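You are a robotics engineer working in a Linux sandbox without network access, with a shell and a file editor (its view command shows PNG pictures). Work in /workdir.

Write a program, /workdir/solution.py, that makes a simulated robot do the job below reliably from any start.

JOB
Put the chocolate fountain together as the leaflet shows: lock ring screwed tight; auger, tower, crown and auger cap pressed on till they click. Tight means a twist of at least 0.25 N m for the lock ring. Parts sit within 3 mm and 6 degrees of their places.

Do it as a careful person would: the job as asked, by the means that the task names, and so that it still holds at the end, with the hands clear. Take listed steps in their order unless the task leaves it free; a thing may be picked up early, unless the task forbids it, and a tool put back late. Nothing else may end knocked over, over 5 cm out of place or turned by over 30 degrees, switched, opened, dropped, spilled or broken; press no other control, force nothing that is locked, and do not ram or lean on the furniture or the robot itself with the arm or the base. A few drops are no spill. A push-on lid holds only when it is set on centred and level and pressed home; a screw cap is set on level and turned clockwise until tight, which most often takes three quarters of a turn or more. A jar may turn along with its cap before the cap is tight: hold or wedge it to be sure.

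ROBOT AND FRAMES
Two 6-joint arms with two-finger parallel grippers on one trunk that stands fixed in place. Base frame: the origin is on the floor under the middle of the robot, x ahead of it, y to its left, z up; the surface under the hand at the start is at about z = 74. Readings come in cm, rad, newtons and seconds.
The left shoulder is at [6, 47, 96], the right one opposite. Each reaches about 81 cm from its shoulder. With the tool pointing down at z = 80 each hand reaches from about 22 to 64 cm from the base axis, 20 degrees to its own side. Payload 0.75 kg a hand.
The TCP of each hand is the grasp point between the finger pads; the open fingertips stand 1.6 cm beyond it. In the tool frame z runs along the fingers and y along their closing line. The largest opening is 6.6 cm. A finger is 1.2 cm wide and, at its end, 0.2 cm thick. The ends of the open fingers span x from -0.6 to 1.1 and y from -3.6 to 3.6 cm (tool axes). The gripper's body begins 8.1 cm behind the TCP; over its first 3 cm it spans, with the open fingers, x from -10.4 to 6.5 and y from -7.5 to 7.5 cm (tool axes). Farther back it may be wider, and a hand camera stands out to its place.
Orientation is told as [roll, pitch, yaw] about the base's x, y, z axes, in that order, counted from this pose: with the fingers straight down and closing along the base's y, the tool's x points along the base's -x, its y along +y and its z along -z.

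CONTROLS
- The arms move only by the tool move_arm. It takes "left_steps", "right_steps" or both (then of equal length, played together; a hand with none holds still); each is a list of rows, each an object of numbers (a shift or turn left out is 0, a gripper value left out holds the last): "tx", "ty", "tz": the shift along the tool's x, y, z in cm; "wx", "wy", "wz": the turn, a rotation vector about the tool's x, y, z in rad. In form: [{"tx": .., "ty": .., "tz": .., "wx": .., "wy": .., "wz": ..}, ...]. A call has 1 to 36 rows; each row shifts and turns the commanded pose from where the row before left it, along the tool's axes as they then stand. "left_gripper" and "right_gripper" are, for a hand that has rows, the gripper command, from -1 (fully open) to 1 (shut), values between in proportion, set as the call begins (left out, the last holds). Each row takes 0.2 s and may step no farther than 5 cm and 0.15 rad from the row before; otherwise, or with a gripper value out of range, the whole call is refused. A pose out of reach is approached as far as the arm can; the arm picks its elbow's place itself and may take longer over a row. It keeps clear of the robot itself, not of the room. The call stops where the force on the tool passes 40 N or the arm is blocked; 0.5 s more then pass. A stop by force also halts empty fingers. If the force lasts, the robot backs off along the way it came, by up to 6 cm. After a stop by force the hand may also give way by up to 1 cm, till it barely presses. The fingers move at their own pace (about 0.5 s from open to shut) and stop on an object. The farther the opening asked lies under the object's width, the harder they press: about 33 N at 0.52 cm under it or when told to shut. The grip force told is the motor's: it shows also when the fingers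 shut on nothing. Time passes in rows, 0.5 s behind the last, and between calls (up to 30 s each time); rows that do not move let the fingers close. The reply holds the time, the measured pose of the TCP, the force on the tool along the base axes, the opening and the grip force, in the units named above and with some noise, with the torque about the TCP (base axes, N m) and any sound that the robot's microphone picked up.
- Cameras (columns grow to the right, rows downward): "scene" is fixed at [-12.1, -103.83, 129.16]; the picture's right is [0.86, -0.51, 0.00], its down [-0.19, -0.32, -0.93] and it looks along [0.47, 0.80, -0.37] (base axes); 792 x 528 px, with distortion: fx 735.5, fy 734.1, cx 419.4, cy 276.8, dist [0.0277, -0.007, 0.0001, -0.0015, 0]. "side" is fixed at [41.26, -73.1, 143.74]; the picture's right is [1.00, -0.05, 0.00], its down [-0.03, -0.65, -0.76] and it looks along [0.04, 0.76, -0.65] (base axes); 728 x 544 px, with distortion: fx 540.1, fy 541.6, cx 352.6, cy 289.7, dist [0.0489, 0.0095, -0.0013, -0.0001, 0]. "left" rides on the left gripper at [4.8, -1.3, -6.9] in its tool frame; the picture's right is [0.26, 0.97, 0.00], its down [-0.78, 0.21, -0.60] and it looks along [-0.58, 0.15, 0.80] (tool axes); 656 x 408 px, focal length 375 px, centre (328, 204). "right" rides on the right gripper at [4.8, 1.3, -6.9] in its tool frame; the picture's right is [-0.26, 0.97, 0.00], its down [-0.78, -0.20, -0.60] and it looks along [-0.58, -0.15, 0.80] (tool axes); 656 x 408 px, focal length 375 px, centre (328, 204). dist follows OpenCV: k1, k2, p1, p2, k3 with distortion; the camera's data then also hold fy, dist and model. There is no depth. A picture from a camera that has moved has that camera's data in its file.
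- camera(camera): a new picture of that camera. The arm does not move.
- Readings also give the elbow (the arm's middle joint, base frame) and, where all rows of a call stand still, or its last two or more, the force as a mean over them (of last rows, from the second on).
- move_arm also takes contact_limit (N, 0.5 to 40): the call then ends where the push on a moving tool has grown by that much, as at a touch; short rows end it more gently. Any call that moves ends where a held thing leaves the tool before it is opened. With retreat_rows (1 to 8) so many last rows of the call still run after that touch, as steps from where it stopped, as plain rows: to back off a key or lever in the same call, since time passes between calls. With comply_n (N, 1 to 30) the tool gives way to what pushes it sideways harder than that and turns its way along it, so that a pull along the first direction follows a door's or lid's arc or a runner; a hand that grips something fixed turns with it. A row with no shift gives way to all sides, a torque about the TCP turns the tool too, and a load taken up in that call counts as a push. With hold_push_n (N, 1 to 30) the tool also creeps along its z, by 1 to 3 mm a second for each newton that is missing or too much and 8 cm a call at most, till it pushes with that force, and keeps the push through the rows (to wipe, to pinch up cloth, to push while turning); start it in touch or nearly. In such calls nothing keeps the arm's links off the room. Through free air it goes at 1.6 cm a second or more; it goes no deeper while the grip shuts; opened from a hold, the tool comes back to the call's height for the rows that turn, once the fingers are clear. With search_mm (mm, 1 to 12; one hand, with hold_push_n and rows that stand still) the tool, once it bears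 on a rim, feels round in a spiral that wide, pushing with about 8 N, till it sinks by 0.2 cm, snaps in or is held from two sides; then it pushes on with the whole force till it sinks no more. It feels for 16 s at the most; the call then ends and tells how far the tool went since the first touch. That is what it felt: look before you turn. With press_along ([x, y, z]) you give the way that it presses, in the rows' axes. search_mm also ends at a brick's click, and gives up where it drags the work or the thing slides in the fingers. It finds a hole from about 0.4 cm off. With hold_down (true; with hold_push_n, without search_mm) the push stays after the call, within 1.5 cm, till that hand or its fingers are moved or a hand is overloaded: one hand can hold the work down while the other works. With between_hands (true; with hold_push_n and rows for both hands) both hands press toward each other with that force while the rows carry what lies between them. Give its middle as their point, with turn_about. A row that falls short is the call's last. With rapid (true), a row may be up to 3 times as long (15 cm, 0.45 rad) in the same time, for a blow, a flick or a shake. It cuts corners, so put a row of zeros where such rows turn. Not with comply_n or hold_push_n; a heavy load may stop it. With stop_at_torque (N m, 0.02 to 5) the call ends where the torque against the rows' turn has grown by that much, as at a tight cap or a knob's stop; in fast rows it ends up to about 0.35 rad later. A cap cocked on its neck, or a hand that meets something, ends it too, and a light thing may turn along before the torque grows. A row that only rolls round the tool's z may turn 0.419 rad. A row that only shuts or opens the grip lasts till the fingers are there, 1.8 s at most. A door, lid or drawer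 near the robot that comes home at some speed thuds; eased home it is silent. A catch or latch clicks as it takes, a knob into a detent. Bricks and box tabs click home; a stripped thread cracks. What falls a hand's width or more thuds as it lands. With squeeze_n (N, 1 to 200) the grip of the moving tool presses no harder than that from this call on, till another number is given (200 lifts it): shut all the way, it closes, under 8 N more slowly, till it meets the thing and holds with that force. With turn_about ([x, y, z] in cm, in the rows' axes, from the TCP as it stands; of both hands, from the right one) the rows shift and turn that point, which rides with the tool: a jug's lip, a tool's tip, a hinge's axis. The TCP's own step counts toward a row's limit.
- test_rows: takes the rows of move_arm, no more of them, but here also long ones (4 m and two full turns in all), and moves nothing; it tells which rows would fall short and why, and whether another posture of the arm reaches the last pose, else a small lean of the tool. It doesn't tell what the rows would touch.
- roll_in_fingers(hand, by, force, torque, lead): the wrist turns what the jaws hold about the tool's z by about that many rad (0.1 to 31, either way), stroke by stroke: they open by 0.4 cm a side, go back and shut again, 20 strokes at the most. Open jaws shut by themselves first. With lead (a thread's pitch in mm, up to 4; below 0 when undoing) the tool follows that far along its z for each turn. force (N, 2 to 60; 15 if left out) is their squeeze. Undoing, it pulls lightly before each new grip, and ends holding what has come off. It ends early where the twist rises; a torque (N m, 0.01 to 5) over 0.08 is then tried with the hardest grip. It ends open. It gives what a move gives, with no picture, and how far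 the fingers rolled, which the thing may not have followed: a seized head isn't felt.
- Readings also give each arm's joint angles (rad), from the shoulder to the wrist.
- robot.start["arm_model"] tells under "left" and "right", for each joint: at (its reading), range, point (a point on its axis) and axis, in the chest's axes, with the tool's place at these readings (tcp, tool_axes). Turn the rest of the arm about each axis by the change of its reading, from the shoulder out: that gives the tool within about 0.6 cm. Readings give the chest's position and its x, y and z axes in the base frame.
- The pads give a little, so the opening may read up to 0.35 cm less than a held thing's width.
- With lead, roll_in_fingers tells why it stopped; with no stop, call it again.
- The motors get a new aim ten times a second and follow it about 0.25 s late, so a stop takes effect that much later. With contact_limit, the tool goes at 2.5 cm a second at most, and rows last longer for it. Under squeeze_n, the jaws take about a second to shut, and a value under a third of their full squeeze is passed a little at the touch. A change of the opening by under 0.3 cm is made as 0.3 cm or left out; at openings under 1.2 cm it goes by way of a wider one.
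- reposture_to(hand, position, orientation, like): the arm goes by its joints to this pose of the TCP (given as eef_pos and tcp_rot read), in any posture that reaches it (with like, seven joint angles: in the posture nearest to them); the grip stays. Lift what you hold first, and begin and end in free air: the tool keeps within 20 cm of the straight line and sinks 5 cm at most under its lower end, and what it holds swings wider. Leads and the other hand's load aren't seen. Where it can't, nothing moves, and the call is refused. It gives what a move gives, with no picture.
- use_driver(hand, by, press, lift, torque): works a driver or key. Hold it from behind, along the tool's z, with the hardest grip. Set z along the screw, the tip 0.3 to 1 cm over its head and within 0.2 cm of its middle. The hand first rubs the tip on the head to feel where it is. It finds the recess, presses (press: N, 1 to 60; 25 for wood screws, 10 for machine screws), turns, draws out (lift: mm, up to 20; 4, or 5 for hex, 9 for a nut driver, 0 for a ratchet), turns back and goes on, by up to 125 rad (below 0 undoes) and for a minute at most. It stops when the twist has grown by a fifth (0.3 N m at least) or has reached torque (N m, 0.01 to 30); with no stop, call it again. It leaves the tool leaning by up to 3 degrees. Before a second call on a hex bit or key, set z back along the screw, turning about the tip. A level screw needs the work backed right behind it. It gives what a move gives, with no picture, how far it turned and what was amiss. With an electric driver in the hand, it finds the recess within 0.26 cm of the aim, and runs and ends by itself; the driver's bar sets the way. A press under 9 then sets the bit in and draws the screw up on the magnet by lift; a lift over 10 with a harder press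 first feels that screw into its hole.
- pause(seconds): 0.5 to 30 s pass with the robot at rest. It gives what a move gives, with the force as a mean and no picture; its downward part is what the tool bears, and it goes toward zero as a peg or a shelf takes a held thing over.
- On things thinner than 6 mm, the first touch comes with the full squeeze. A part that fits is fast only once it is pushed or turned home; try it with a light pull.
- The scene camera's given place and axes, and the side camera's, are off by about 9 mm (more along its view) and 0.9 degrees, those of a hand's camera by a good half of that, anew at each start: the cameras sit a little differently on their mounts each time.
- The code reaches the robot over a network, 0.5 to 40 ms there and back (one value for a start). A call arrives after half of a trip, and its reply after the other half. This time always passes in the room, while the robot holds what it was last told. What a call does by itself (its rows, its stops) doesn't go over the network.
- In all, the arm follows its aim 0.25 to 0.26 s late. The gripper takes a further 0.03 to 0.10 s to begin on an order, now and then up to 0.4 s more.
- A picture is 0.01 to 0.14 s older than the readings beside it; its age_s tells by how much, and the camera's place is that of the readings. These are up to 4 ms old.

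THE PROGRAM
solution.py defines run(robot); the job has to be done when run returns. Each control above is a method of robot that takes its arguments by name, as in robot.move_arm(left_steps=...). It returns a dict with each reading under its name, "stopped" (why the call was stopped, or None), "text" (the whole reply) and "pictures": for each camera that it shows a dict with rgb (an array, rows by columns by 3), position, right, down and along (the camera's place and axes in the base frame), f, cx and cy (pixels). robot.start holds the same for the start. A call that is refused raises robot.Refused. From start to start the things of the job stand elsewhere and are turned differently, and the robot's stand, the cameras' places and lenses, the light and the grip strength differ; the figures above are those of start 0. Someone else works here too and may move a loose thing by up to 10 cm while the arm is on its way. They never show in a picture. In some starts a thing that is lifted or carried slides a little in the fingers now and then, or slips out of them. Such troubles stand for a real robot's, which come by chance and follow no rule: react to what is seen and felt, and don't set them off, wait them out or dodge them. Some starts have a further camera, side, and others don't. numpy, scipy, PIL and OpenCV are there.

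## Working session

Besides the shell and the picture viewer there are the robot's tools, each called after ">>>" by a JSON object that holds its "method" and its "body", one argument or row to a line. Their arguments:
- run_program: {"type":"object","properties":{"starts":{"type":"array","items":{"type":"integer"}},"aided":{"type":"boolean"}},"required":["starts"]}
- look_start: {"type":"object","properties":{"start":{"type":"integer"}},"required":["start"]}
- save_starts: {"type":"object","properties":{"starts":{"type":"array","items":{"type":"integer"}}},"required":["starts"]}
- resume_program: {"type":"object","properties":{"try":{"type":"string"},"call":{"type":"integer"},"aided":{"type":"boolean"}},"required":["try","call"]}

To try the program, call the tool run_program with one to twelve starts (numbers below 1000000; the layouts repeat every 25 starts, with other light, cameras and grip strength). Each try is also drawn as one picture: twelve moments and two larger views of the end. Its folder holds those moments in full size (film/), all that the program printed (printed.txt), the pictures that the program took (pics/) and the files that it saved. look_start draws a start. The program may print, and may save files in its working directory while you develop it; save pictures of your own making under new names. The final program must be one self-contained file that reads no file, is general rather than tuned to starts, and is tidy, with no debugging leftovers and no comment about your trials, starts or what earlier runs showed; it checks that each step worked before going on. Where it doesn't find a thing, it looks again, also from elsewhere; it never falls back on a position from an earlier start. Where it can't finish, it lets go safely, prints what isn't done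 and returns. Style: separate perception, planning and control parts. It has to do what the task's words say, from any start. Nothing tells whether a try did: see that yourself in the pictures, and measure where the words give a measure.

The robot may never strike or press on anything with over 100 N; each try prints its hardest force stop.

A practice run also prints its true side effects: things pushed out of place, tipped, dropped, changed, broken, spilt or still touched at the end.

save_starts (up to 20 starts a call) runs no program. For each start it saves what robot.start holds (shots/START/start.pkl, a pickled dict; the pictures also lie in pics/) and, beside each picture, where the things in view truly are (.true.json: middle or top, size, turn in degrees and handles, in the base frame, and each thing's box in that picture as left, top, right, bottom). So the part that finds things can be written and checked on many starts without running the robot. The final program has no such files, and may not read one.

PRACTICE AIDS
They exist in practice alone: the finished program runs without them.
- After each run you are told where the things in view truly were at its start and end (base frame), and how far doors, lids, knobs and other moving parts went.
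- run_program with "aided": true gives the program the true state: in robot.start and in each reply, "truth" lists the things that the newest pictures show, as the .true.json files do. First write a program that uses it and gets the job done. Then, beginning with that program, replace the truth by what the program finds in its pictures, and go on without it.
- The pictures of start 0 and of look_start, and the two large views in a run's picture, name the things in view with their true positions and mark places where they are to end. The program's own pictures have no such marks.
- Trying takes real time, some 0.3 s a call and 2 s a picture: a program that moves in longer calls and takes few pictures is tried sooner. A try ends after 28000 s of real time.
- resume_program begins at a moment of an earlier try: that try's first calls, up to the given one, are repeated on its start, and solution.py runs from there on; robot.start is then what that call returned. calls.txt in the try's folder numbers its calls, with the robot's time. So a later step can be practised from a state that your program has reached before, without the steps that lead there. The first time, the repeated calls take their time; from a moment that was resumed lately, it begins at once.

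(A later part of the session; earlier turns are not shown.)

```bash
cd /workdir; wc -l src/*; cat src/5_job.py
```

```text
   360 src/1_base.py
   750 src/2_perception.py
   375 src/3_planning.py
   218 src/4_control.py
   507 src/5_job.py
  2210 total


# ======================================================================================
# The job
# ======================================================================================

class Scout:
    """Takes the arms about the room and looks with their cameras."""

    def __init__(self, rig, planner):
        self.rig, self.planner = rig, planner
        self.scene, self.model, self.arms = rig.scene, rig.model, rig.arms

    def feel(self):
        """Notices a part that has left the fingers."""
        for hand, arm in self.arms.items():
            name = self.model.held(hand)
            if name and not arm.holds(next(step.grip for step in STEPS if step.name == name)):
                self.scene.lose(name)
                raise Setback(f"the {name} has slipped out of the fingers")

    def look(self, hand, names=None):
        self.feel()
        return self.scene.study(self.rig.view(hand), names)

    def room(self, hand, **options):
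        return Room(self.scene, hand, [self.arms[OTHER[hand]].q], **options)

    def visit(self, hand, goal):
        """Takes an arm to a posture, if there is a clear way."""
        arm = self.arms[hand]
        path = self.planner.route(hand, arm.q, goal, arm.width, self.room(hand)) if abs(goal - arm.q).max() > 2 * DEG else []
        for q in path or []:
            arrived = arm.swing(q)
            self.feel()
            if not arrived:
                raise Setback(f"the {hand} arm was stopped on its way")
        return path is not None

    def travel(self, hand, goal):
        """Takes an arm to a posture, and the other out of its way if need be."""
        if self.visit(hand, goal):
            return
        if not self.model.held(OTHER[hand]):
            self.visit(OTHER[hand], self.planner.overhead(OTHER[hand], HOME[OTHER[hand]]))
        if not self.visit(hand, goal):
            raise Setback(f"the {hand} arm has no clear way")

    def go_home(self, hand):
        self.travel(hand, self.planner.overhead(hand, HOME[hand]))

    def back_off(self, hand):
        """Draws an empty hand out from among the things."""
        arm = self.arms[hand]
        for goal in (backed(arm.pose, STANDOFF), shifted(arm.pose, Z * LIFT), backed(arm.pose, STANDOFF / 2)):
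            if self.model.line(hand, arm.q, None, goal, 1.2):
                return arm.slide(None, goal, free=False)

    def survey(self):
        """Looks the table over, and calibrates the cameras and the arms on what they see."""
        views = []
        for hand in HANDS:
            self.arms[hand].swing(self.planner.overhead(hand, HOME[hand]))
        for hand in HANDS:
            for spot in OVERVIEWS[hand] + [HOME[hand]]:
                self.arms[hand].swing(self.planner.overhead(hand, spot))
                views.append(self.rig.view(hand))
            self.model.mounts[hand] = measure_mount(hand, [(view.image, view.widths[hand]) for view in views[-7::2]])
        self.scene.take_stock(views)
        self.model.moved_to(self.rig.joints)

    def vantages(self, target, distance, elevations):
        """Takes the empty hands in turn to places, well apart, from which they see a point."""
        hands, taken = [hand for hand in HANDS if not self.model.held(hand)], []
        options = [(cost, hand, q, bearing) for hand in hands for cost, q, bearing
                   in self.planner.viewpoints(hand, target, distance, elevations, Room(self.scene, hand))]
        for _, hand, q, bearing in sorted(options, key=lambda option: option[0]):
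            if all(np.cos(bearing - other) < 0.6 for other in taken) and self.approach(hand, q):
                taken.append(bearing)
                yield hand

    def approach(self, hand, q):
        """Takes an empty hand to a posture to look from, with the other one out of the way."""
        if not self.model.held(OTHER[hand]):
            self.go_home(OTHER[hand])
        self.arms[hand].grip(OPENING)
        return self.room(hand).clearance(q, OPENING) > 2 and self.visit(hand, q)

    def round_about(self, name, distance, elevations, count):
        """Takes the empty hands to some places from which they see where a part is held to be."""
        middle = apply(self.model.pose(name), SHAPES[name].middle)
        return itertools.islice(self.vantages(middle, distance, elevations), count)

    def outlooks(self, name):
        """Takes the empty hands round a part's last place, then all over the table."""
        if name in self.model.parents:
            yield from self.round_about(name, 36, (62, 74, 86), 2)
            yield from self.round_about(name, 28, (35, 50), 2)
        for hand in HANDS:
            for spot in OVERVIEWS[hand] + [HOME[hand]]:
                if not self.model.held(hand) and self.approach(hand, self.planner.overhead(hand, spot)):
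                    yield hand

    def search(self, view, name):
        """Looks for a part in a picture, in every place and pose that it may have got into."""
        scene = self.scene
        if name == "base":
            return scene.search_base(view) if "basin" in scene.fixed else scene.search([view], name)
        return (scene.search([view], name) or scene.search([view], name, toppled=True)
                or scene.search_fountain(view, name, self.planner.ledges(name)))

    def find(self, name):
        """Looks for a part from place to place, and confirms a sighting from close by. Tells whether it was found."""
        model, scene = self.model, self.scene
        sign = "basin" if name == "base" and "basin" in scene.fixed else name
        for hand in self.outlooks(name):
            view = self.rig.view(hand)
            scene.study(view, model.parents.keys() - {name})
            scene.carve(view)
            if self.search(view, name):
                if any(self.look(eye).get(sign) for eye in self.round_about(sign, 28, (45, 60), 2)):
                    scene.terrain.clear_around(apply(model.pose(sign), SHAPES[sign].inside))
                    return True
                scene.doubtful.add(name)
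        return False

    def look_past(self, name):
        """Looks across a part from low down, which shows how low the things beside it are."""
        for hand in self.round_about(name, 28, (28, 40), 4):
            view = self.rig.view(hand)
            self.scene.study(view)
            self.scene.carve(view)

    def watch(self, hand, target, names, postures, unlike):
        """Takes a hand to where its camera best sees some parts, off a bearing and clear of the other arm's postures."""
        self.arms[hand].grip(OPENING)
        options = sorted(((cost + 2 * np.cos(bearing - unlike) ** 2, q) for cost, q, bearing
                          in self.planner.viewpoints(hand, target, 22, (14, 26, 38), Room(self.scene, hand, postures))),
                         key=lambda option: option[0])[:40]
        options.sort(key=lambda option: option[0] - 3 * np.sqrt(self.scene.outlook(hand, option[1], self.rig.widths, names)).sum())
        if not any(self.visit(hand, q) for _, q in options[:6]):
            self.go_home(hand)


class Job:
    """Works through the leaflet."""

    HOVER, STRIDE, ATTEMPTS = 0.35, 2.0, 7

    def __init__(self, robot):
        self.rig = Rig(robot)
        self.scene, self.model, self.arms = self.rig.scene, self.rig.model, self.rig.arms
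        self.planner = Planner(self.scene)
        self.scout = Scout(self.rig, self.planner)
        self.grasp, self.tight, self.clicks = None, False, 0

    @property
    def arm(self):
        """The arm that works on the present part."""
        return self.arms[self.grasp.hand]

    # ---------------------------------------------------------------- where a part is

    def level(self, name, host, height):
        """The pose that a part has at a height on another part's axis."""
        return upright_on(self.model.pose(host) @ frame(Z * height), self.model.pose(name))

    def height(self, name, host):
        return (inverse(self.model.pose(host)) @ self.model.pose(name))[2, 3]

    def is_past(self, step, host, height):
        """Whether the part is on the fountain's axis and through a gate."""
        x, y, z = (inverse(self.model.pose(host)) @ self.model.pose(step.name))[:3, 3]
        return np.hypot(x, y) < 0.6 and z < height - 0.35

    def is_seated(self, step):
        pose, seat = self.model.pose(step.name), self.level(step.name, step.host, step.seat)
        miss = apply(pose, SHAPES[step.name].middle) - apply(seat, SHAPES[step.name].middle)
        return norm(miss[:2]) < 0.3 and abs(miss[2]) < 0.27 and pose[:3, 2] @ seat[:3, 2] > np.cos(5 * DEG)

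    def is_fast(self, step):
        return {"rest": True, "screw": self.tight, "click": self.rig.clicks > self.clicks}[step.finish]

    def check(self, step):
        """Looks at the part and the fountain with both cameras. Tells whether the part was seen."""
        name, fountain = step.name, ["base", *self.scene.fixed]
        for _ in range(2):
            verdicts = [self.scout.look(eye, [name] + fountain) for eye in (self.grasp.hand, OTHER[self.grasp.hand])]
            missed = [names[0] for names in ([name], fountain)
                      if {verdict.get(other) for verdict in verdicts for other in names} - {None} == {False}]
            if not missed:
                return any(verdict.get(name) for verdict in verdicts)
            for other in missed:
                self.model.loosen(other, 3 * self.scene.disturbance(other))
        self.scene.doubtful.update(other for other in missed if self.model.parents[other] not in HANDS)
        raise Setback(f"the {missed[-1]} is not where it should be")

    def inspect(self, step):
        """Looks afresh at a part on the fountain, from two sides."""
        self.model.loosen(step.name, spread_of(0.3, 0.04))
        for eye in self.scout.round_about(step.name, 22, (14, 26, 38), 2):
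            self.scout.look(eye, [step.name, "base", *self.scene.fixed])

    def watch(self, step, host, height, aside=0.0):
        """Has the free hand watch a spot on the fountain's axis, square to the other camera or aside from that."""
        name, model, hand = step.name, self.model, self.grasp.hand
        descent = model.line(hand, self.arm.q, model.local(name), self.level(name, step.host, step.seat), 4) or []
        target = apply(model.pose(host), Z * (height + 1))
        heading = np.arctan2(*(target - model.camera(hand)[:3, 3])[1::-1])
        self.scout.watch(OTHER[hand], target, [name, host], [self.arm.q] + descent, heading + aside)

    # ---------------------------------------------------------------- taking and letting go

    def reach_for(self, step, grasps, short=0.0):
        """Brings the open fingers to the part by the best of some grasps, or short of it by a height."""
        name, scout, doubts = step.name, self.scout, set(self.scene.doubtful)
        if not grasps:
            self.scene.doubtful.add(name)
            raise Setback(f"the {name} is out of reach")
        self.grasp = grasp = grasps[0]
        scout.go_home(OTHER[grasp.hand])
        self.arm.grip(OPENING if short else grasp.hold.opening)
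        scout.travel(grasp.hand, grasp.approach)
        for gap in (2.5, 0, None):
            if not scout.look(grasp.hand).get(name) and gap is not None:
                self.scene.doubtful.add(name)
            if self.scene.doubtful - doubts:
                raise Setback(f"the {min(self.scene.doubtful - doubts)} is not where it was")
            goal = shifted(spun(self.model.pose(name), grasp.spin), short * Z)
            if gap == 0:
                self.arm.grip(grasp.hold.opening)
            if gap is not None:
                self.arm.slide(grasp.rider, shifted(goal, -gap * (goal @ inverse(grasp.rider))[:3, 2]))
        self.arm.settle(grasp.rider, goal, 0.12, 0.1 + short / 3, 1.2 * DEG, 4)

    def ways_to_take(self, step):
        """The grasps for a part. Where it is hemmed in or far off, any that can shift it will do."""
        grasps = self.planner.grasps(step)
        if not grasps:
            self.scout.look_past(step.name)
            grasps = self.planner.grasps(step) or self.planner.shifts(step)
        if not grasps:
            self.scene.terrain.clear_around(apply(self.model.pose(step.name), SHAPES[step.name].inside), 10, 4)
            grasps = self.planner.grasps(step) or self.planner.shifts(step)
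        return grasps

    def take(self, step):
        """Closes a hand on the part, wherever that is."""
        name, model = step.name, self.model
        self.reach_for(step, self.ways_to_take(step))
        self.arm.grip(step.shut)
        if not self.arm.holds(step.grip) or self.arm.width > self.grasp.hold.width + 0.6:
            self.scene.doubtful.add(name)
            raise Setback(f"the fingers have missed the {name}")
        pose = upright_on(model.pose(name), self.arm.pose @ self.grasp.rider)
        model.place(name, self.grasp.hand, pose,
                    Scene.about_grip(inverse(self.arm.pose) @ pose, spread_of((0.15, 0.1, 0.15), (0.03, 0.05, 0.03))))

    def let_go(self, name, parent):
        pose = self.model.pose(name)
        self.arm.grip(self.grasp.hold.opening)
        self.model.place(name, parent, pose, spread_of((0.06, 0.06, 0.2), 0.015))
        self.scout.back_off(self.grasp.hand)

    def put_down(self, name):
        """Takes the part off the fountain, if it is over it, and sets it on a free spot of the table."""
        model, arm, hand = self.model, self.arm, self.grasp.hand
        offset = model.pose(name)[:3, 3] - model.pose("base")[:3, 3]
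        if norm(offset[:2]) < 3 and offset[2] < self.planner.top(name) + 1:
            arm.slide(model.local(name), shifted(model.pose(name), Z * (self.planner.top(name) + 2 - offset[2])), free=False)
        self.scout.go_home(OTHER[hand])
        for rest, above in itertools.islice(self.planner.free_places(hand, self.scout.room(hand)), 8):
            if self.scout.visit(hand, above):
                self.scout.look(hand, [name])
                arm.slide(model.local(name), shifted(upright_on(rest, model.pose(name)), -0.2 * Z), pace=0.6, free=False)
                return self.let_go(name, None)
        raise Setback(f"there is no place to put the {name} down")

    # ---------------------------------------------------------------- putting a part on

    def bring(self, step):
        """Lifts the part and holds it over the fountain's axis."""
        name, model, arm, hand = step.name, self.model, self.arm, self.grasp.hand
        self.clicks, start = self.rig.clicks, arm.pose
        arm.slide(None, shifted(start, Z * LIFT))
        for _ in range(3):
            if self.scout.look(hand, [name]).get(name) is not False:
                break
            model.loosen(name, 3 * self.scene.disturbance(name))
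        else:
            arm.slide(None, start, free=False)
            self.let_go(name, None)
            self.scene.lose(name)
            raise Setback(f"the {name} is not seen between the fingers")
        cost, arrival = min(self.planner.arrivals(step, hand, model.local(name), self.grasp.hold.opening, Room(self.scene, hand)),
                            key=lambda item: item[0], default=(np.inf, None))
        if cost == np.inf:
            raise Setback(f"the {name} sits awkwardly in the fingers")
        self.scout.travel(hand, arrival)
        self.check(step)
        self.watch(step, *step.gates[0][:2], aside=np.pi / 2)
        self.check(step)
        arm.slide(model.local(name), self.level(name, "base", self.planner.top(name) + 1))
        self.check(step)

    def lower(self, step, host, height):
        """Takes the part along the axis to a height, in strides, and backs up where it catches."""
        name, model, arm = step.name, self.model, self.arm
        for catches in range(4):
            arm.settle(model.local(name), self.level(name, host, self.height(name, host)), 0.15, 0.5, 1 * DEG, 3)
            while True:
                goal = max(height, self.height(name, host) - self.STRIDE)
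                arm.slide(model.local(name), self.level(name, host, goal), pace=0.8)
                self.scout.look(self.grasp.hand, [name, host])
                if self.height(name, host) > goal + 0.7:
                    break
                if self.height(name, host) < height + 0.3 or goal == height:
                    return
            arm.slide(model.local(name), self.level(name, host, self.height(name, host) + 0.7), pace=0.8)
            self.check(step)
        raise Setback(f"the {name} catches on its way down")

    def thread(self, step, host, height, play):
        """Takes the part through a tight spot."""
        name, model, arm = step.name, self.model, self.arm
        for asides in ([0], [], [1.5, 0], [0.8], [-0.8], [1.5, 0], [0.8], [-0.8]):
            for aside in asides:
                self.watch(step, host, height, aside)
                self.check(step)
            self.lower(step, host, height + self.HOVER)
            self.check(step)
            arm.settle(model.local(name), self.level(name, host, height + self.HOVER), 0.08, 0.25, tries=4)
            arm.slide(model.local(name), self.level(name, host, height - 0.8), pace=0.3, free=False)
            self.check(step)
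            if not self.is_past(step, host, height):
                arm.sweep(model.local(name), self.level(name, host, height - 0.7))
                self.check(step)
            if self.is_past(step, host, height):
                return
            arm.slide(model.local(name), self.level(name, host, height + self.HOVER), pace=0.8, free=False)
        raise Setback(f"the {name} does not go on")

    def set_down(self, step):
        """Lowers a part onto its seat, and eases it home where it sticks."""
        name, model, arm = step.name, self.model, self.arm
        for attempt in range(4):
            if attempt:
                arm.sweep(model.local(name), self.level(name, step.host, step.seat - 0.3 * attempt))
            arm.slide(model.local(name), self.level(name, step.host, step.seat - 0.2), pace=0.5, free=False)
            self.check(step)
            if self.height(name, step.host) < step.seat + 0.2:
                return

    def press(self, step, point):
        """Bears on a point of the tool, harder and harder, till the part clicks."""
        pushes = self.arm.press(point)
        while not self.is_fast(step) and next(pushes, False):
            self.scout.feel()
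        self.arm.relax()

    def press_in_grip(self, step):
        name, model = step.name, self.model
        if not self.is_fast(step):
            self.arm.slide(model.local(name), self.level(name, step.host, step.seat), pace=0.3, free=False)
        self.press(step, apply(model.local(name), Z * self.grasp.hold.height))
        self.check(step)

    def press_from_above(self, step):
        """Pushes a part home with the fingertips, where it might slip through a grip."""
        self.reach_for(step, self.planner.prods(step), short=0.5)
        grasp = self.grasp
        self.arm.slide(grasp.rider, shifted(spun(self.model.pose(step.name), grasp.spin), -0.25 * Z), pace=0.3, free=False)
        self.press(step, np.array([0.8, 0, FINGERTIP]))
        self.scout.back_off(grasp.hand)
        self.arm.grip(OPENING)

    def screw(self, step):
        """Turns the lock ring down stroke by stroke until it is tight."""
        name, model, arm, grasp = step.name, self.model, self.arm, self.grasp
        hand, room = grasp.hand, Room(self.scene, grasp.hand)

        def here():
            return self.level(name, "base", self.height(name, "base"))

        turning = [q for way in (1, -1) for q in self.planner.arc(hand, arm.q, grasp.rider, here(), way, room)[::-3]]
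        self.scout.watch(OTHER[hand], here()[:3, 3], [name, "base"], [arm.q] + turning, 0.0)
        self.check(step)
        room = self.scout.room(hand)
        for _ in range(40):
            rider = model.local(name)
            stroke = self.planner.arc(hand, arm.q, rider, here(), -1, room)
            arm.push(-8 * Z, rider[:3, 3], rows=2)
            stopped = (arm.twist > 0.45
                       or not arm.follow(stroke, free=False, lead=arm.lead(-8 * Z, rider[:3, 3]), stop_at_torque=0.2)
                       or arm.twist > 0.45)
            arm.relax()
            self.check(step)
            seated, rider, goal = stopped and self.height(name, "base") < step.seat + 0.15, model.local(name), here()
            posture = arm.q
            arm.grip(grasp.hold.width + 1.3)
            if stopped:  # a stop leaves the aim unknown, and a swing sets it anew
                arm.swing(posture)
            back = self.planner.arc(hand, arm.q, grasp.rider, goal, 1, room)
            arm.follow(back[:len(back) // 2 + 2] if seated else back)
            arm.settle(grasp.rider, goal, 0.12, 0.12, 1 * DEG, 4)
            arm.grip(0)
            model.place(name, hand, upright_on(goal, arm.pose @ rider), spread_of(0.05, 0.01))
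            self.tight = seated and arm.wrench(model.local(name), here()) > 0.38
            if self.tight:
                return

    # ---------------------------------------------------------------- the steps

    def put_on(self, step):
        """Takes the part through its gates, and on into its seat if the same grip will do."""
        name, was_on = step.name, self.is_past(step, *step.gates[-1][:2])
        self.take(step)
        if not self.is_past(step, *step.gates[0][:2]):
            self.bring(step)
        for _ in range(2):
            for gate in step.gates:
                if not self.is_past(step, *gate[:2]):
                    self.thread(step, *gate)
            if step.finish == "rest":
                self.set_down(step)
            elif step.finish == "click" and not step.prod:
                self.press_in_grip(step)
            elif step.finish == "screw" and was_on:
                self.screw(step)
            if self.is_past(step, *step.gates[-1][:2]):
                return self.let_go(name, "base")
        raise Setback(f"the {name} does not stay on")

    def mount(self, step):
        """Takes a step on from where its part is now, and checks the outcome."""
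        name, scene = step.name, self.scene
        for other in ["base", name, *scene.doubtful]:
            if other not in self.model.parents or other in scene.doubtful:
                if not self.scout.find(other) and other in (name, "base"):
                    raise Setback(f"the {other} is nowhere to be seen")
        if not self.is_past(step, *step.gates[-1][:2]) and (step.prod or step.finish == "screw"):
            self.put_on(step)
            self.check(step)
        if not (self.is_seated(step) and self.is_fast(step)):
            if step.prod and self.is_past(step, *step.gates[-1][:2]):
                self.press_from_above(step)
            else:
                self.put_on(step)
            if not self.check(step):
                scene.doubtful.add(name)
                raise Setback(f"the {name} is not to be seen on the fountain")
            if not self.is_seated(step):
                self.inspect(step)
        if not (self.is_seated(step) and self.is_fast(step)):
            raise Setback(f"the {name} is not home")
        scene.fix(name, self.level(name, step.host, step.seat))

    def recover(self, step):
        """Gets the hands free after a setback."""
        name, scout = step.name, self.scout
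        if self.model.parents.get(name) in HANDS and not self.arm.holds(step.grip):
            self.scene.lose(name)
        if self.model.parents.get(name) in HANDS:
            self.arm.relax()
            if self.is_past(step, *step.gates[-1][:2]):
                return self.let_go(name, "base")
            return self.put_down(name)
        for hand, arm in self.arms.items():
            if arm.width < OPENING - 0.2 or scout.room(hand).clearance(arm.q, arm.width) < 1.5:
                arm.grip(max(arm.width, self.grasp.hold.opening if self.grasp else OPENING))
                scout.back_off(hand)

    def accomplish(self, step):
        """Tries a step until it has worked. Tells whether it has."""
        self.clicks = self.rig.clicks
        for attempt in range(self.ATTEMPTS):
            try:
                if attempt:
                    self.recover(step)
                self.mount(step)
                return True
            except Setback as setback:
                print(f"{step.name}: {setback}")
                self.planner.failures += [self.grasp] * bool(self.grasp)
        return False

    def withdraw(self, step):
        """Lets go of what is held, and takes both hands clear."""
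        actions = [lambda: self.recover(step)] * 3 * (step.name not in self.scene.fixed)
        for action in actions + [lambda hand=hand: self.scout.go_home(hand) for hand in HANDS if not self.model.held(hand)]:
            try:
                action()
            except Setback as setback:
                print(setback)

    def run(self):
        self.scout.survey()
        for step in STEPS:
            if not self.accomplish(step):
                break
        self.withdraw(step)
        undone = [step.name for step in STEPS if step.name not in self.scene.fixed]
        print("Not put on: " + ", ".join(undone) if undone else "The fountain is put together.")


def run(robot):
    Job(robot).run()
```

```bash
cd /workdir; cat src/3_planning.py
```

```text
# ======================================================================================
# Planning
# ======================================================================================

@dataclass(frozen=True)
class Hold:
    """Where the pads take a part: how high, how wide it is there, how deep, and how far beside its axis.

    risk is a cost for holds so far from the part's weight that it may swing.
    """
    height: float
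    width: float
    depth: float
    aside: float = 0.0
    risk: float = 0.0

    def tool(self, tilt):
        """The tool's pose in the part's frame."""
        return frame([0, self.aside, self.height], leaning(0, tilt)) @ frame([-0.32, 0, self.depth - FINGERTIP])

    @property
    def opening(self):
        return min(self.width + 2.0, OPENING)


class Prod(Hold):
    """Where the fingertips, a width apart, bear on a part from above."""

    def tool(self, tilt):
        return frame([self.depth * tilt, 0, self.height], leaning(0, tilt)) @ frame([-0.8, 0, -FINGERTIP])

    @property
    def opening(self):
        return self.width


@dataclass(frozen=True)
class Step:
    """A step of the leaflet. Gates are the tight spots on the way down, as (part, height on it, play)."""
    name: str
    finish: str
    gates: tuple
    host: str
    seat: float
    holds: tuple
    tilts: tuple
    shut: float = 0.0
    prod: Prod = None

    @property
    def grip(self):
        """The least width of the part between the pads."""
        return self.shut or min(hold.width for hold in self.holds)


STEPS = [
    Step("basin", "rest", (("base", 8.72, 0.12),), "base", 6.17,
         (Hold(3.4, 0.27, 0.6, 8.665), Hold(3.4, 0.27, 0.6, -8.665)), (0, 10, 20, 30)),
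    Step("sealing ring", "rest", (("base", 8.72, 0.14),), "base", 6.58,
         (Hold(0.5, 4.4, 0.35),), (0, 8, 16, 24, 30), shut=3.85),
    Step("lock ring", "screw", (("base", 8.72, 0.1),), "base", 7.38,
         (Hold(0.9, 4.92, 0.5),), (0, 8, 16, 24, 30, 35)),
    Step("auger", "click", (("base", 10.0, 0.15),), "base", 8.6,
         (Hold(15.5, 0.76, 0.6),), (15, 30, 45, 60, 75, 90)),
    Step("tower", "click", (("auger", 14.3, 0.18), ("base", 10.0, 0.12)), "base", 8.8,
         (Hold(5.7, 4.16, 1.2), Hold(6.6, 4.16, 1.2, risk=0.5), Hold(8.5, 3.52, 1.2, risk=4)),
         (45, 55, 65, 75, 90, 105, -60, -75, -90)),
    Step("large tier", "rest", (("tower", 5.41, 0.06),), "tower", 1.96,
         (Hold(3.5, 5.02, 1.0),), (45, 50, 55, 60)),
    Step("medium tier", "rest", (("tower", 9.1, 0.06),), "tower", 5.85,
         (Hold(3.1, 4.38, 1.0),), (35, 40, 45, 50, 55)),
    Step("small tier", "rest", (("tower", 12.13, 0.05),), "tower", 9.54,
         (Hold(2.7, 3.72, 1.0),), (20, 30, 40, 45, 50)),
    Step("crown", "click", (("tower", 13.48, 0.07),), "tower", 12.55,
         (Hold(2.15, 5.36, 0.7),), (10, 20, 30, 40, 45, 50), prod=Prod(1.52, 2.9, 0.6)),
    Step("auger cap", "click", (("auger", 16.6, 0.06),), "auger", 15.6,
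         (Hold(1.15, 2.42, 0.55),), (10, 20, 30, 40, 45), prod=Prod(1.8, 0.7, 0.0)),
]

OVERVIEWS = {"left": [(30, 44, -35, -28), (50, 44, 25, -18), (50, 34, -15, -8), (54, 34, -45, 2),
                      (42, 24, -65, -18), (26, 34, -65, -8), (30, 34, -60, -28)],
             "right": [(30, -39, -10, -18), (50, -49, 25, -18), (46, -29, -5, -18), (46, -19, 65, 2),
                       (26, -9, 30, -8), (30, -19, 80, -8), (30, -24, 15, -18)]}
HOME = {"left": (28, 40, -30, -15), "right": (28, -40, 30, -15)}
ANY_TILT = (0, 15, 30, 38, 44, 50, 60, 70, 90, 105, 120, 135)
STANDOFF, LIFT, HEADROOM = 6.0, 5.0, 3.0


@dataclass
class Grasp:
    """How a hand takes a part: turned by spin about the part's axis, and coming from an approach posture."""
    cost: float
    hand: str
    hold: Hold
    tilt: float
    spin: float
    posture: np.ndarray
    approach: np.ndarray

    @property
    def rider(self):
        """The part's pose in the tool's frame."""
        return inverse(self.hold.tool(self.tilt))


def spun(pose, angle):
    return pose @ frame(axes=rotation(angle * Z))


def backed(tool, distance):
    return shifted(tool, -distance * tool[:3, 2])


class Room:
    """What one arm has to keep clear of."""

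    FOREARM, THICKNESS = np.linspace(0, 1, 9)[:, None], 3.8

    def __init__(self, scene, hand, others=(), without=()):
        """others are the postures that the other arm is reckoned with."""
        model = scene.model
        self.model, self.terrain, self.hand = model, scene.terrain, hand
        self.parts = {name: inverse(model.pose(name)) for name, parent in model.parents.items()
                      if parent not in HANDS and name not in without}
        clouds, load = [], model.held(OTHER[hand])
        for q in others:
            tool, forearm = self.limbs(OTHER[hand], q)
            clouds += [apply(tool, GRIPPER_POINTS), apply(tool, self.fingers(OPENING))]
            clouds += [forearm + 0.7 * self.THICKNESS * way for way in np.vstack([np.eye(3), -np.eye(3)])]
            if load:
                clouds.append(apply(tool @ model.local(load), SHAPES[load].surface))
        self.other = cKDTree(np.vstack(clouds)) if clouds else None

    @staticmethod
    def fingers(width):
        return np.vstack([FINGER_POINTS * [1, side, 1] + side * Y * width / 2 for side in (1, -1)])

    def limbs(self, hand, q):
        tool, places = self.model.arm(hand, q)
        return tool, places[4] + self.FOREARM * (places[2] - places[4])

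    def distance(self, points, but=(), table=True):
        least = self.terrain.distance(points).min()
        if table:
            least = min(least, points[:, 2].min() - TABLE)
        for name, back in self.parts.items():
            if name not in but:
                least = min(least, SHAPES[name].distance(apply(back, points)).min())
        if self.other:
            least = min(least, self.other.query(points, distance_upper_bound=9)[0].min() - 1.5)
        return least

    def body(self, q):
        """How far the gripper's body and the forearm are from anything."""
        tool, forearm = self.limbs(self.hand, q)
        return min(self.distance(apply(tool, GRIPPER_POINTS)), self.distance(forearm) - self.THICKNESS)

    def clearance(self, q, width):
        """How far the arm, its fingers and what they hold are from anything."""
        points, load = self.fingers(width), self.model.held(self.hand)
        if load:
            points = np.vstack([points, apply(self.model.local(load), SHAPES[load].surface)])
        return min(self.body(q), self.distance(apply(self.model.arm(self.hand, q)[0], points)))


class Planner:
    """Chooses postures and paths from what the scene holds."""

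    def __init__(self, scene):
        self.scene, self.model = scene, scene.model
        self.failures = []

    def overhead(self, hand, spot):
        x, y, azimuth, tilt = spot
        return self.posture(hand, frame(), frame([x, y, TABLE + 32], leaning(azimuth * DEG, tilt * DEG)))

    def posture(self, hand, rider, goal):
        """A posture with little roll of the forearm that puts the rider on the goal, or None."""
        options = self.model.postures(hand, goal @ inverse(rider))
        if not options:
            return None
        q = min(options, key=lambda q: abs(q[3]))
        return q if abs(q[4]) > 25 * DEG else self.model.reach(hand, q, rider, goal, roll=0.0)

    @staticmethod
    def strain(q):
        """A cost for postures that are stretched out or near the joints' limits."""
        spare = np.minimum(q - Chain.LOW, Chain.HIGH - q)
        return (max(0.0, 50 * DEG - q[2]) / (20 * DEG)) ** 2 + (np.maximum(0, 1 - spare / (12 * DEG)) ** 2).sum() * 2

    @staticmethod
    def tightness(clearance, least, ample):
        return np.inf if clearance < least else 3 * max(0.0, (ample - clearance) / (ample - least)) ** 2

    def weakness(self, step, hand, q):
        """A cost for postures in which a downward push bears on the forearm's soft roll joint."""
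        tool, _, axes = self.model.chains[hand].forward(q)
        return (12 if step.finish == "click" else 3) * (np.cross(tool[:3, 2], Z) @ axes[3]) ** 2

    def top(self, name):
        """The height above the base's foot that a part has to clear."""
        return max(self.model.pose(other)[2, 3] - TABLE + SHAPES[other].height
                   for other, parent in self.model.parents.items()
                   if other != name and "base" in (other, parent))

    def ledges(self, name):
        """The heights above the base's foot at which a part may come to rest on the fountain's axis."""
        step = next(step for step in STEPS if step.name == name)
        stops = [(step.host, step.seat), *(gate[:2] for gate in step.gates)]
        heights = [self.model.pose(host)[2, 3] - TABLE + height for host, height in stops]
        return np.arange(min(heights), max(heights) + 0.5, 0.7)

    def picks(self, step, hand, hold, tilt, room):
        """The ways to take a part where it is."""
        pose, grasp = self.model.pose(step.name), hold.tool(tilt)
        spins = np.arange(24) * 15 * DEG
        if abs(pose[2, 2]) < 0.5:
            spins = np.arctan2(pose[2, 1], pose[2, 0]) + np.add.outer([0, 180], [0, -8, 8, -16, 16]).ravel() * DEG
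        for spin in spins:
            goal = spun(pose, spin)
            q = self.posture(hand, inverse(grasp), goal)
            if q is None:
                continue
            tool = self.model.arm(hand, q)[0]
            away = self.model.line(hand, q, None, backed(tool, STANDOFF), STANDOFF)
            lifted = self.model.line(hand, q, None, shifted(tool, Z * LIFT), LIFT)
            if away and lifted and apply(tool, room.fingers(hold.opening))[:, 2].min() > TABLE - 0.3:
                tips = min(room.distance(apply(backed(tool, back), room.fingers(hold.opening)), [step.name], False)
                           for back in (0.3, STANDOFF / 2))
                cost = (self.strain(q) + self.strain(away[-1]) + self.tightness(tips, 0.2, 1.5) + 20 * tool[2, 1] ** 2
                        + self.tightness(min(room.body(q), room.body(away[-1]) - 1), 0.3, 2.5))
                yield Grasp(cost + 0.1 * q[3] ** 2 + 0.05 * q[5] ** 2, hand, hold, tilt, spin, q, away[-1])

    def arrivals(self, step, hand, rider, opening, room):
        """The ways to lower a part that rides on the tool into its seat, as (cost, posture over the fountain)."""
        base = self.model.pose("base")
        seat = frame([*base[:2, 3], self.model.pose(step.host)[2, 3] + step.seat])
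        entry = frame([*base[:2, 3], TABLE + self.top(step.name) + HEADROOM])
        for spin in self.model.chains[hand].azimuth(base[:3, 3]) + np.arange(-18, 18) * 10 * DEG:
            q = self.posture(hand, rider, spun(seat, spin))
            if q is None:
                continue
            tool = self.model.arm(hand, q)[0]
            up = self.model.line(hand, q, rider, shifted(tool @ rider, entry[:3, 3] - seat[:3, 3]), 7)
            away = self.model.line(hand, q, None, backed(tool, STANDOFF), STANDOFF)
            if up and away:
                tips = room.distance(apply(tool, room.fingers(opening)), ["basin"])
                yield (max(self.strain(q), self.strain(up[-1])) + self.tightness(tips, 0.0, 0.3)
                       + self.tightness(min(room.body(p) for p in [q] + up), 0.3, 2.0)
                       + self.weakness(step, hand, q) + 0.05 * q[5] ** 2), up[-1]

    def grasps(self, step):
        """The ways to take a part and to finish its step, the best first."""
        found, on_fountain = [], self.model.parents[step.name] == "base"
        for hand in HANDS:
            room, free = Room(self.scene, hand), Room(self.scene, hand, without=[step.name])
            for hold, tilt in itertools.product(step.holds, np.radians(step.tilts)):
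                grasp = min(self.picks(step, hand, hold, tilt, room), default=None,
                            key=lambda grasp: grasp.cost + on_fountain * self.weakness(step, hand, grasp.posture))
                if grasp is None or grasp.cost == np.inf:
                    continue
                if not on_fountain:
                    grasp.cost += min((cost for cost, _ in self.arrivals(step, hand, grasp.rider, hold.opening, free)),
                                      default=np.inf)
                elif step.finish == "screw":
                    pose = spun(self.model.pose(step.name), grasp.spin)
                    grasp.cost += 60 / (1 + sum(len(self.arc(hand, grasp.posture, grasp.rider, pose, way, free))
                                                for way in (1, -1)))
                else:
                    grasp.cost += self.weakness(step, hand, grasp.posture)
                grasp.cost += self.blame(grasp)
                found.append(grasp)
        return sorted((grasp for grasp in found if grasp.cost < np.inf), key=lambda grasp: grasp.cost)

    def shifts(self, step):
        """The ways to take a part only to put it down in a better place, the best first."""
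        found = [grasp for hand in HANDS for room in [Room(self.scene, hand)]
                 for hold, tilt in itertools.product(step.holds, np.radians(ANY_TILT))
                 for grasp in self.picks(step, hand, hold, tilt, room) if grasp.cost < np.inf]
        return sorted(found, key=lambda grasp: grasp.cost + self.blame(grasp))

    def prods(self, step):
        """The ways to bear on a part from above, the best first."""
        found = [grasp for hand in HANDS for room in [Room(self.scene, hand, without=[step.name, "auger", "tower"])]
                 for tilt in np.radians((12, 20, 28, 36)) for grasp in self.picks(step, hand, step.prod, tilt, room)]
        for grasp in found:
            grasp.cost += self.weakness(step, grasp.hand, grasp.posture) + 3 * grasp.tilt ** 2 + self.blame(grasp)
        return sorted((grasp for grasp in found if grasp.cost < np.inf), key=lambda grasp: grasp.cost)

    def blame(self, grasp):
        """A cost for grasps that are risky, or like those that have failed before."""
        return grasp.hold.risk + sum(1 + 1.5 * ((other.hand, other.tilt) == (grasp.hand, grasp.tilt))
                                     for other in self.failures if other.hold == grasp.hold)

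    def free_places(self, hand, room):
        """Where a hand can put down what it holds, nearest first, as (resting pose, posture above it)."""
        name = self.model.held(hand)
        rider, rests = self.model.local(name), resting_poses(name, False)[::3]
        spots = np.mgrid[30:60:4, -42:56:4, 0:1].reshape(3, -1).T
        wanted = 0.3 * self.model.pose(name)[:3, 3] + 0.7 * np.array([42, 30 * SIDE[hand], 0])
        for spot in spots[np.argsort(np.linalg.norm(spots - wanted, axis=1))]:
            options = []
            for rest in (shifted(rest, spot) for rest in rests):
                if room.distance(apply(rest, SHAPES[name].surface), table=False) < 3.5:
                    continue
                for pose in (spun(rest, spin) for spin in np.arange(24) * 15 * DEG):
                    tool = pose @ inverse(rider)
                    if tool[2, 2] > -0.3 or abs(tool[2, 1]) > 0.25:
                        continue
                    down, up = (self.posture(hand, rider, shifted(pose, Z * height)) for height in (0.8, LIFT))
                    if down is not None and up is not None and room.body(down) > 0.3 and abs(up - down).max() < 0.6:
                        options.append((self.strain(down) + self.strain(up) + 0.1 * down[3] ** 2, pose, up))
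            if options:
                yield min(options, key=lambda option: option[0])[1:]

    def arc(self, hand, q, rider, goal, way, room):
        """Postures that turn the rider about the goal's axis, one way, as far as the arm comfortably can."""
        path = [q]
        for angle in np.arange(1, 30) * 7 * DEG:
            q = self.model.reach(hand, q, rider, spun(goal, way * angle))
            if (q is None or abs(q - path[-1]).max() > 20 * DEG or room.body(q) < min(0.6, room.body(path[-1]) - 0.05)
                    or self.strain(q) > max(1.0, self.strain(path[-1]))
                    or self.model.reach(hand, q, None, backed(self.model.arm(hand, q)[0], STANDOFF)) is None):
                break
            path.append(q)
        return path[1:]

    def viewpoints(self, hand, target, distance, elevations, room):
        """Postures from which a hand's camera has a point between its fingers, as (cost, posture, bearing)."""
        found, radial = [], self.model.chains[hand].azimuth(target)
        for turn, elevation, farther in itertools.product(range(-90, 91, 15), elevations, (0, 6)):
            seen = np.array([4.8, 0, -6.9]) + (distance + farther) * np.array([-np.sin(28 * DEG), 0, np.cos(28 * DEG)])
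            axes = leaning(radial + turn * DEG, (62 - elevation) * DEG)
            q = self.posture(hand, frame(seen), frame(target, axes))
            if q is not None:
                cost = (self.strain(q) + self.tightness(room.clearance(q, OPENING), 2.5, 4.5) / 3
                        + 0.05 * farther + 0.1 * (turn * DEG) ** 2 + 0.05 * q[3] ** 2)
                found.append((cost, q, radial + turn * DEG))
        return sorted((item for item in found if item[0] < np.inf), key=lambda item: item[0])

    def route(self, hand, start, goal, width, room):
        """The postures to swing through on the shortest clear way from start to goal, or None."""
        def travel(a, b):
            return float(abs(a - b) @ [60, 60, 45, 15, 25, 10])

        def is_clear(a, b):
            for u in np.linspace(0, 1, int(travel(a, b) / 2.5) + 2)[1:-1]:
                q = a + u * (b - a)
                if room.clearance(q, width) < min(2.5, *(gap + 0.05 * travel(q, end) for end, gap in ends)):
                    return False
            return True

        ends = [(q, room.clearance(q, width) - 0.3) for q in (start, goal)]
        nodes = [start, goal, self.overhead(hand, HOME[hand])]
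        for q in (start, goal):
            tool = self.model.arm(hand, q)[0]
            inward = unit((self.model.chains[hand].shoulder - tool[:3, 3]) * [1, 1, 0])
            for up, back in ((6, 0), (14, 0), (24, 0), (4, 8), (12, 12), (24, 12), (32, 20)):
                nodes.append(self.model.reach(hand, q, None, shifted(tool, up * Z + back * inward)))
        nodes += [np.r_[a[:3], b[3:]] for a, b in itertools.product(nodes[3:], (start, goal)) if a is not None]
        nodes = nodes[:2] + [q for q in nodes[2:] if q is not None and room.clearance(q, width) > 2.5]
        queue, reached = [(0.0, 0.0, (0,))], set()
        while queue:
            _, gone, path = heapq.heappop(queue)
            if path[-1] in reached or (len(path) > 1 and not is_clear(nodes[path[-2]], nodes[path[-1]])):
                continue
            if path[-1] == 1:
                return [nodes[i] for i in path[1:]]
            reached.add(path[-1])
            for i in set(range(len(nodes))) - reached:
                further = gone + travel(nodes[path[-1]], nodes[i]) + 10
                heapq.heappush(queue, (further + travel(nodes[i], goal), further, path + (i,)))
        return None
```

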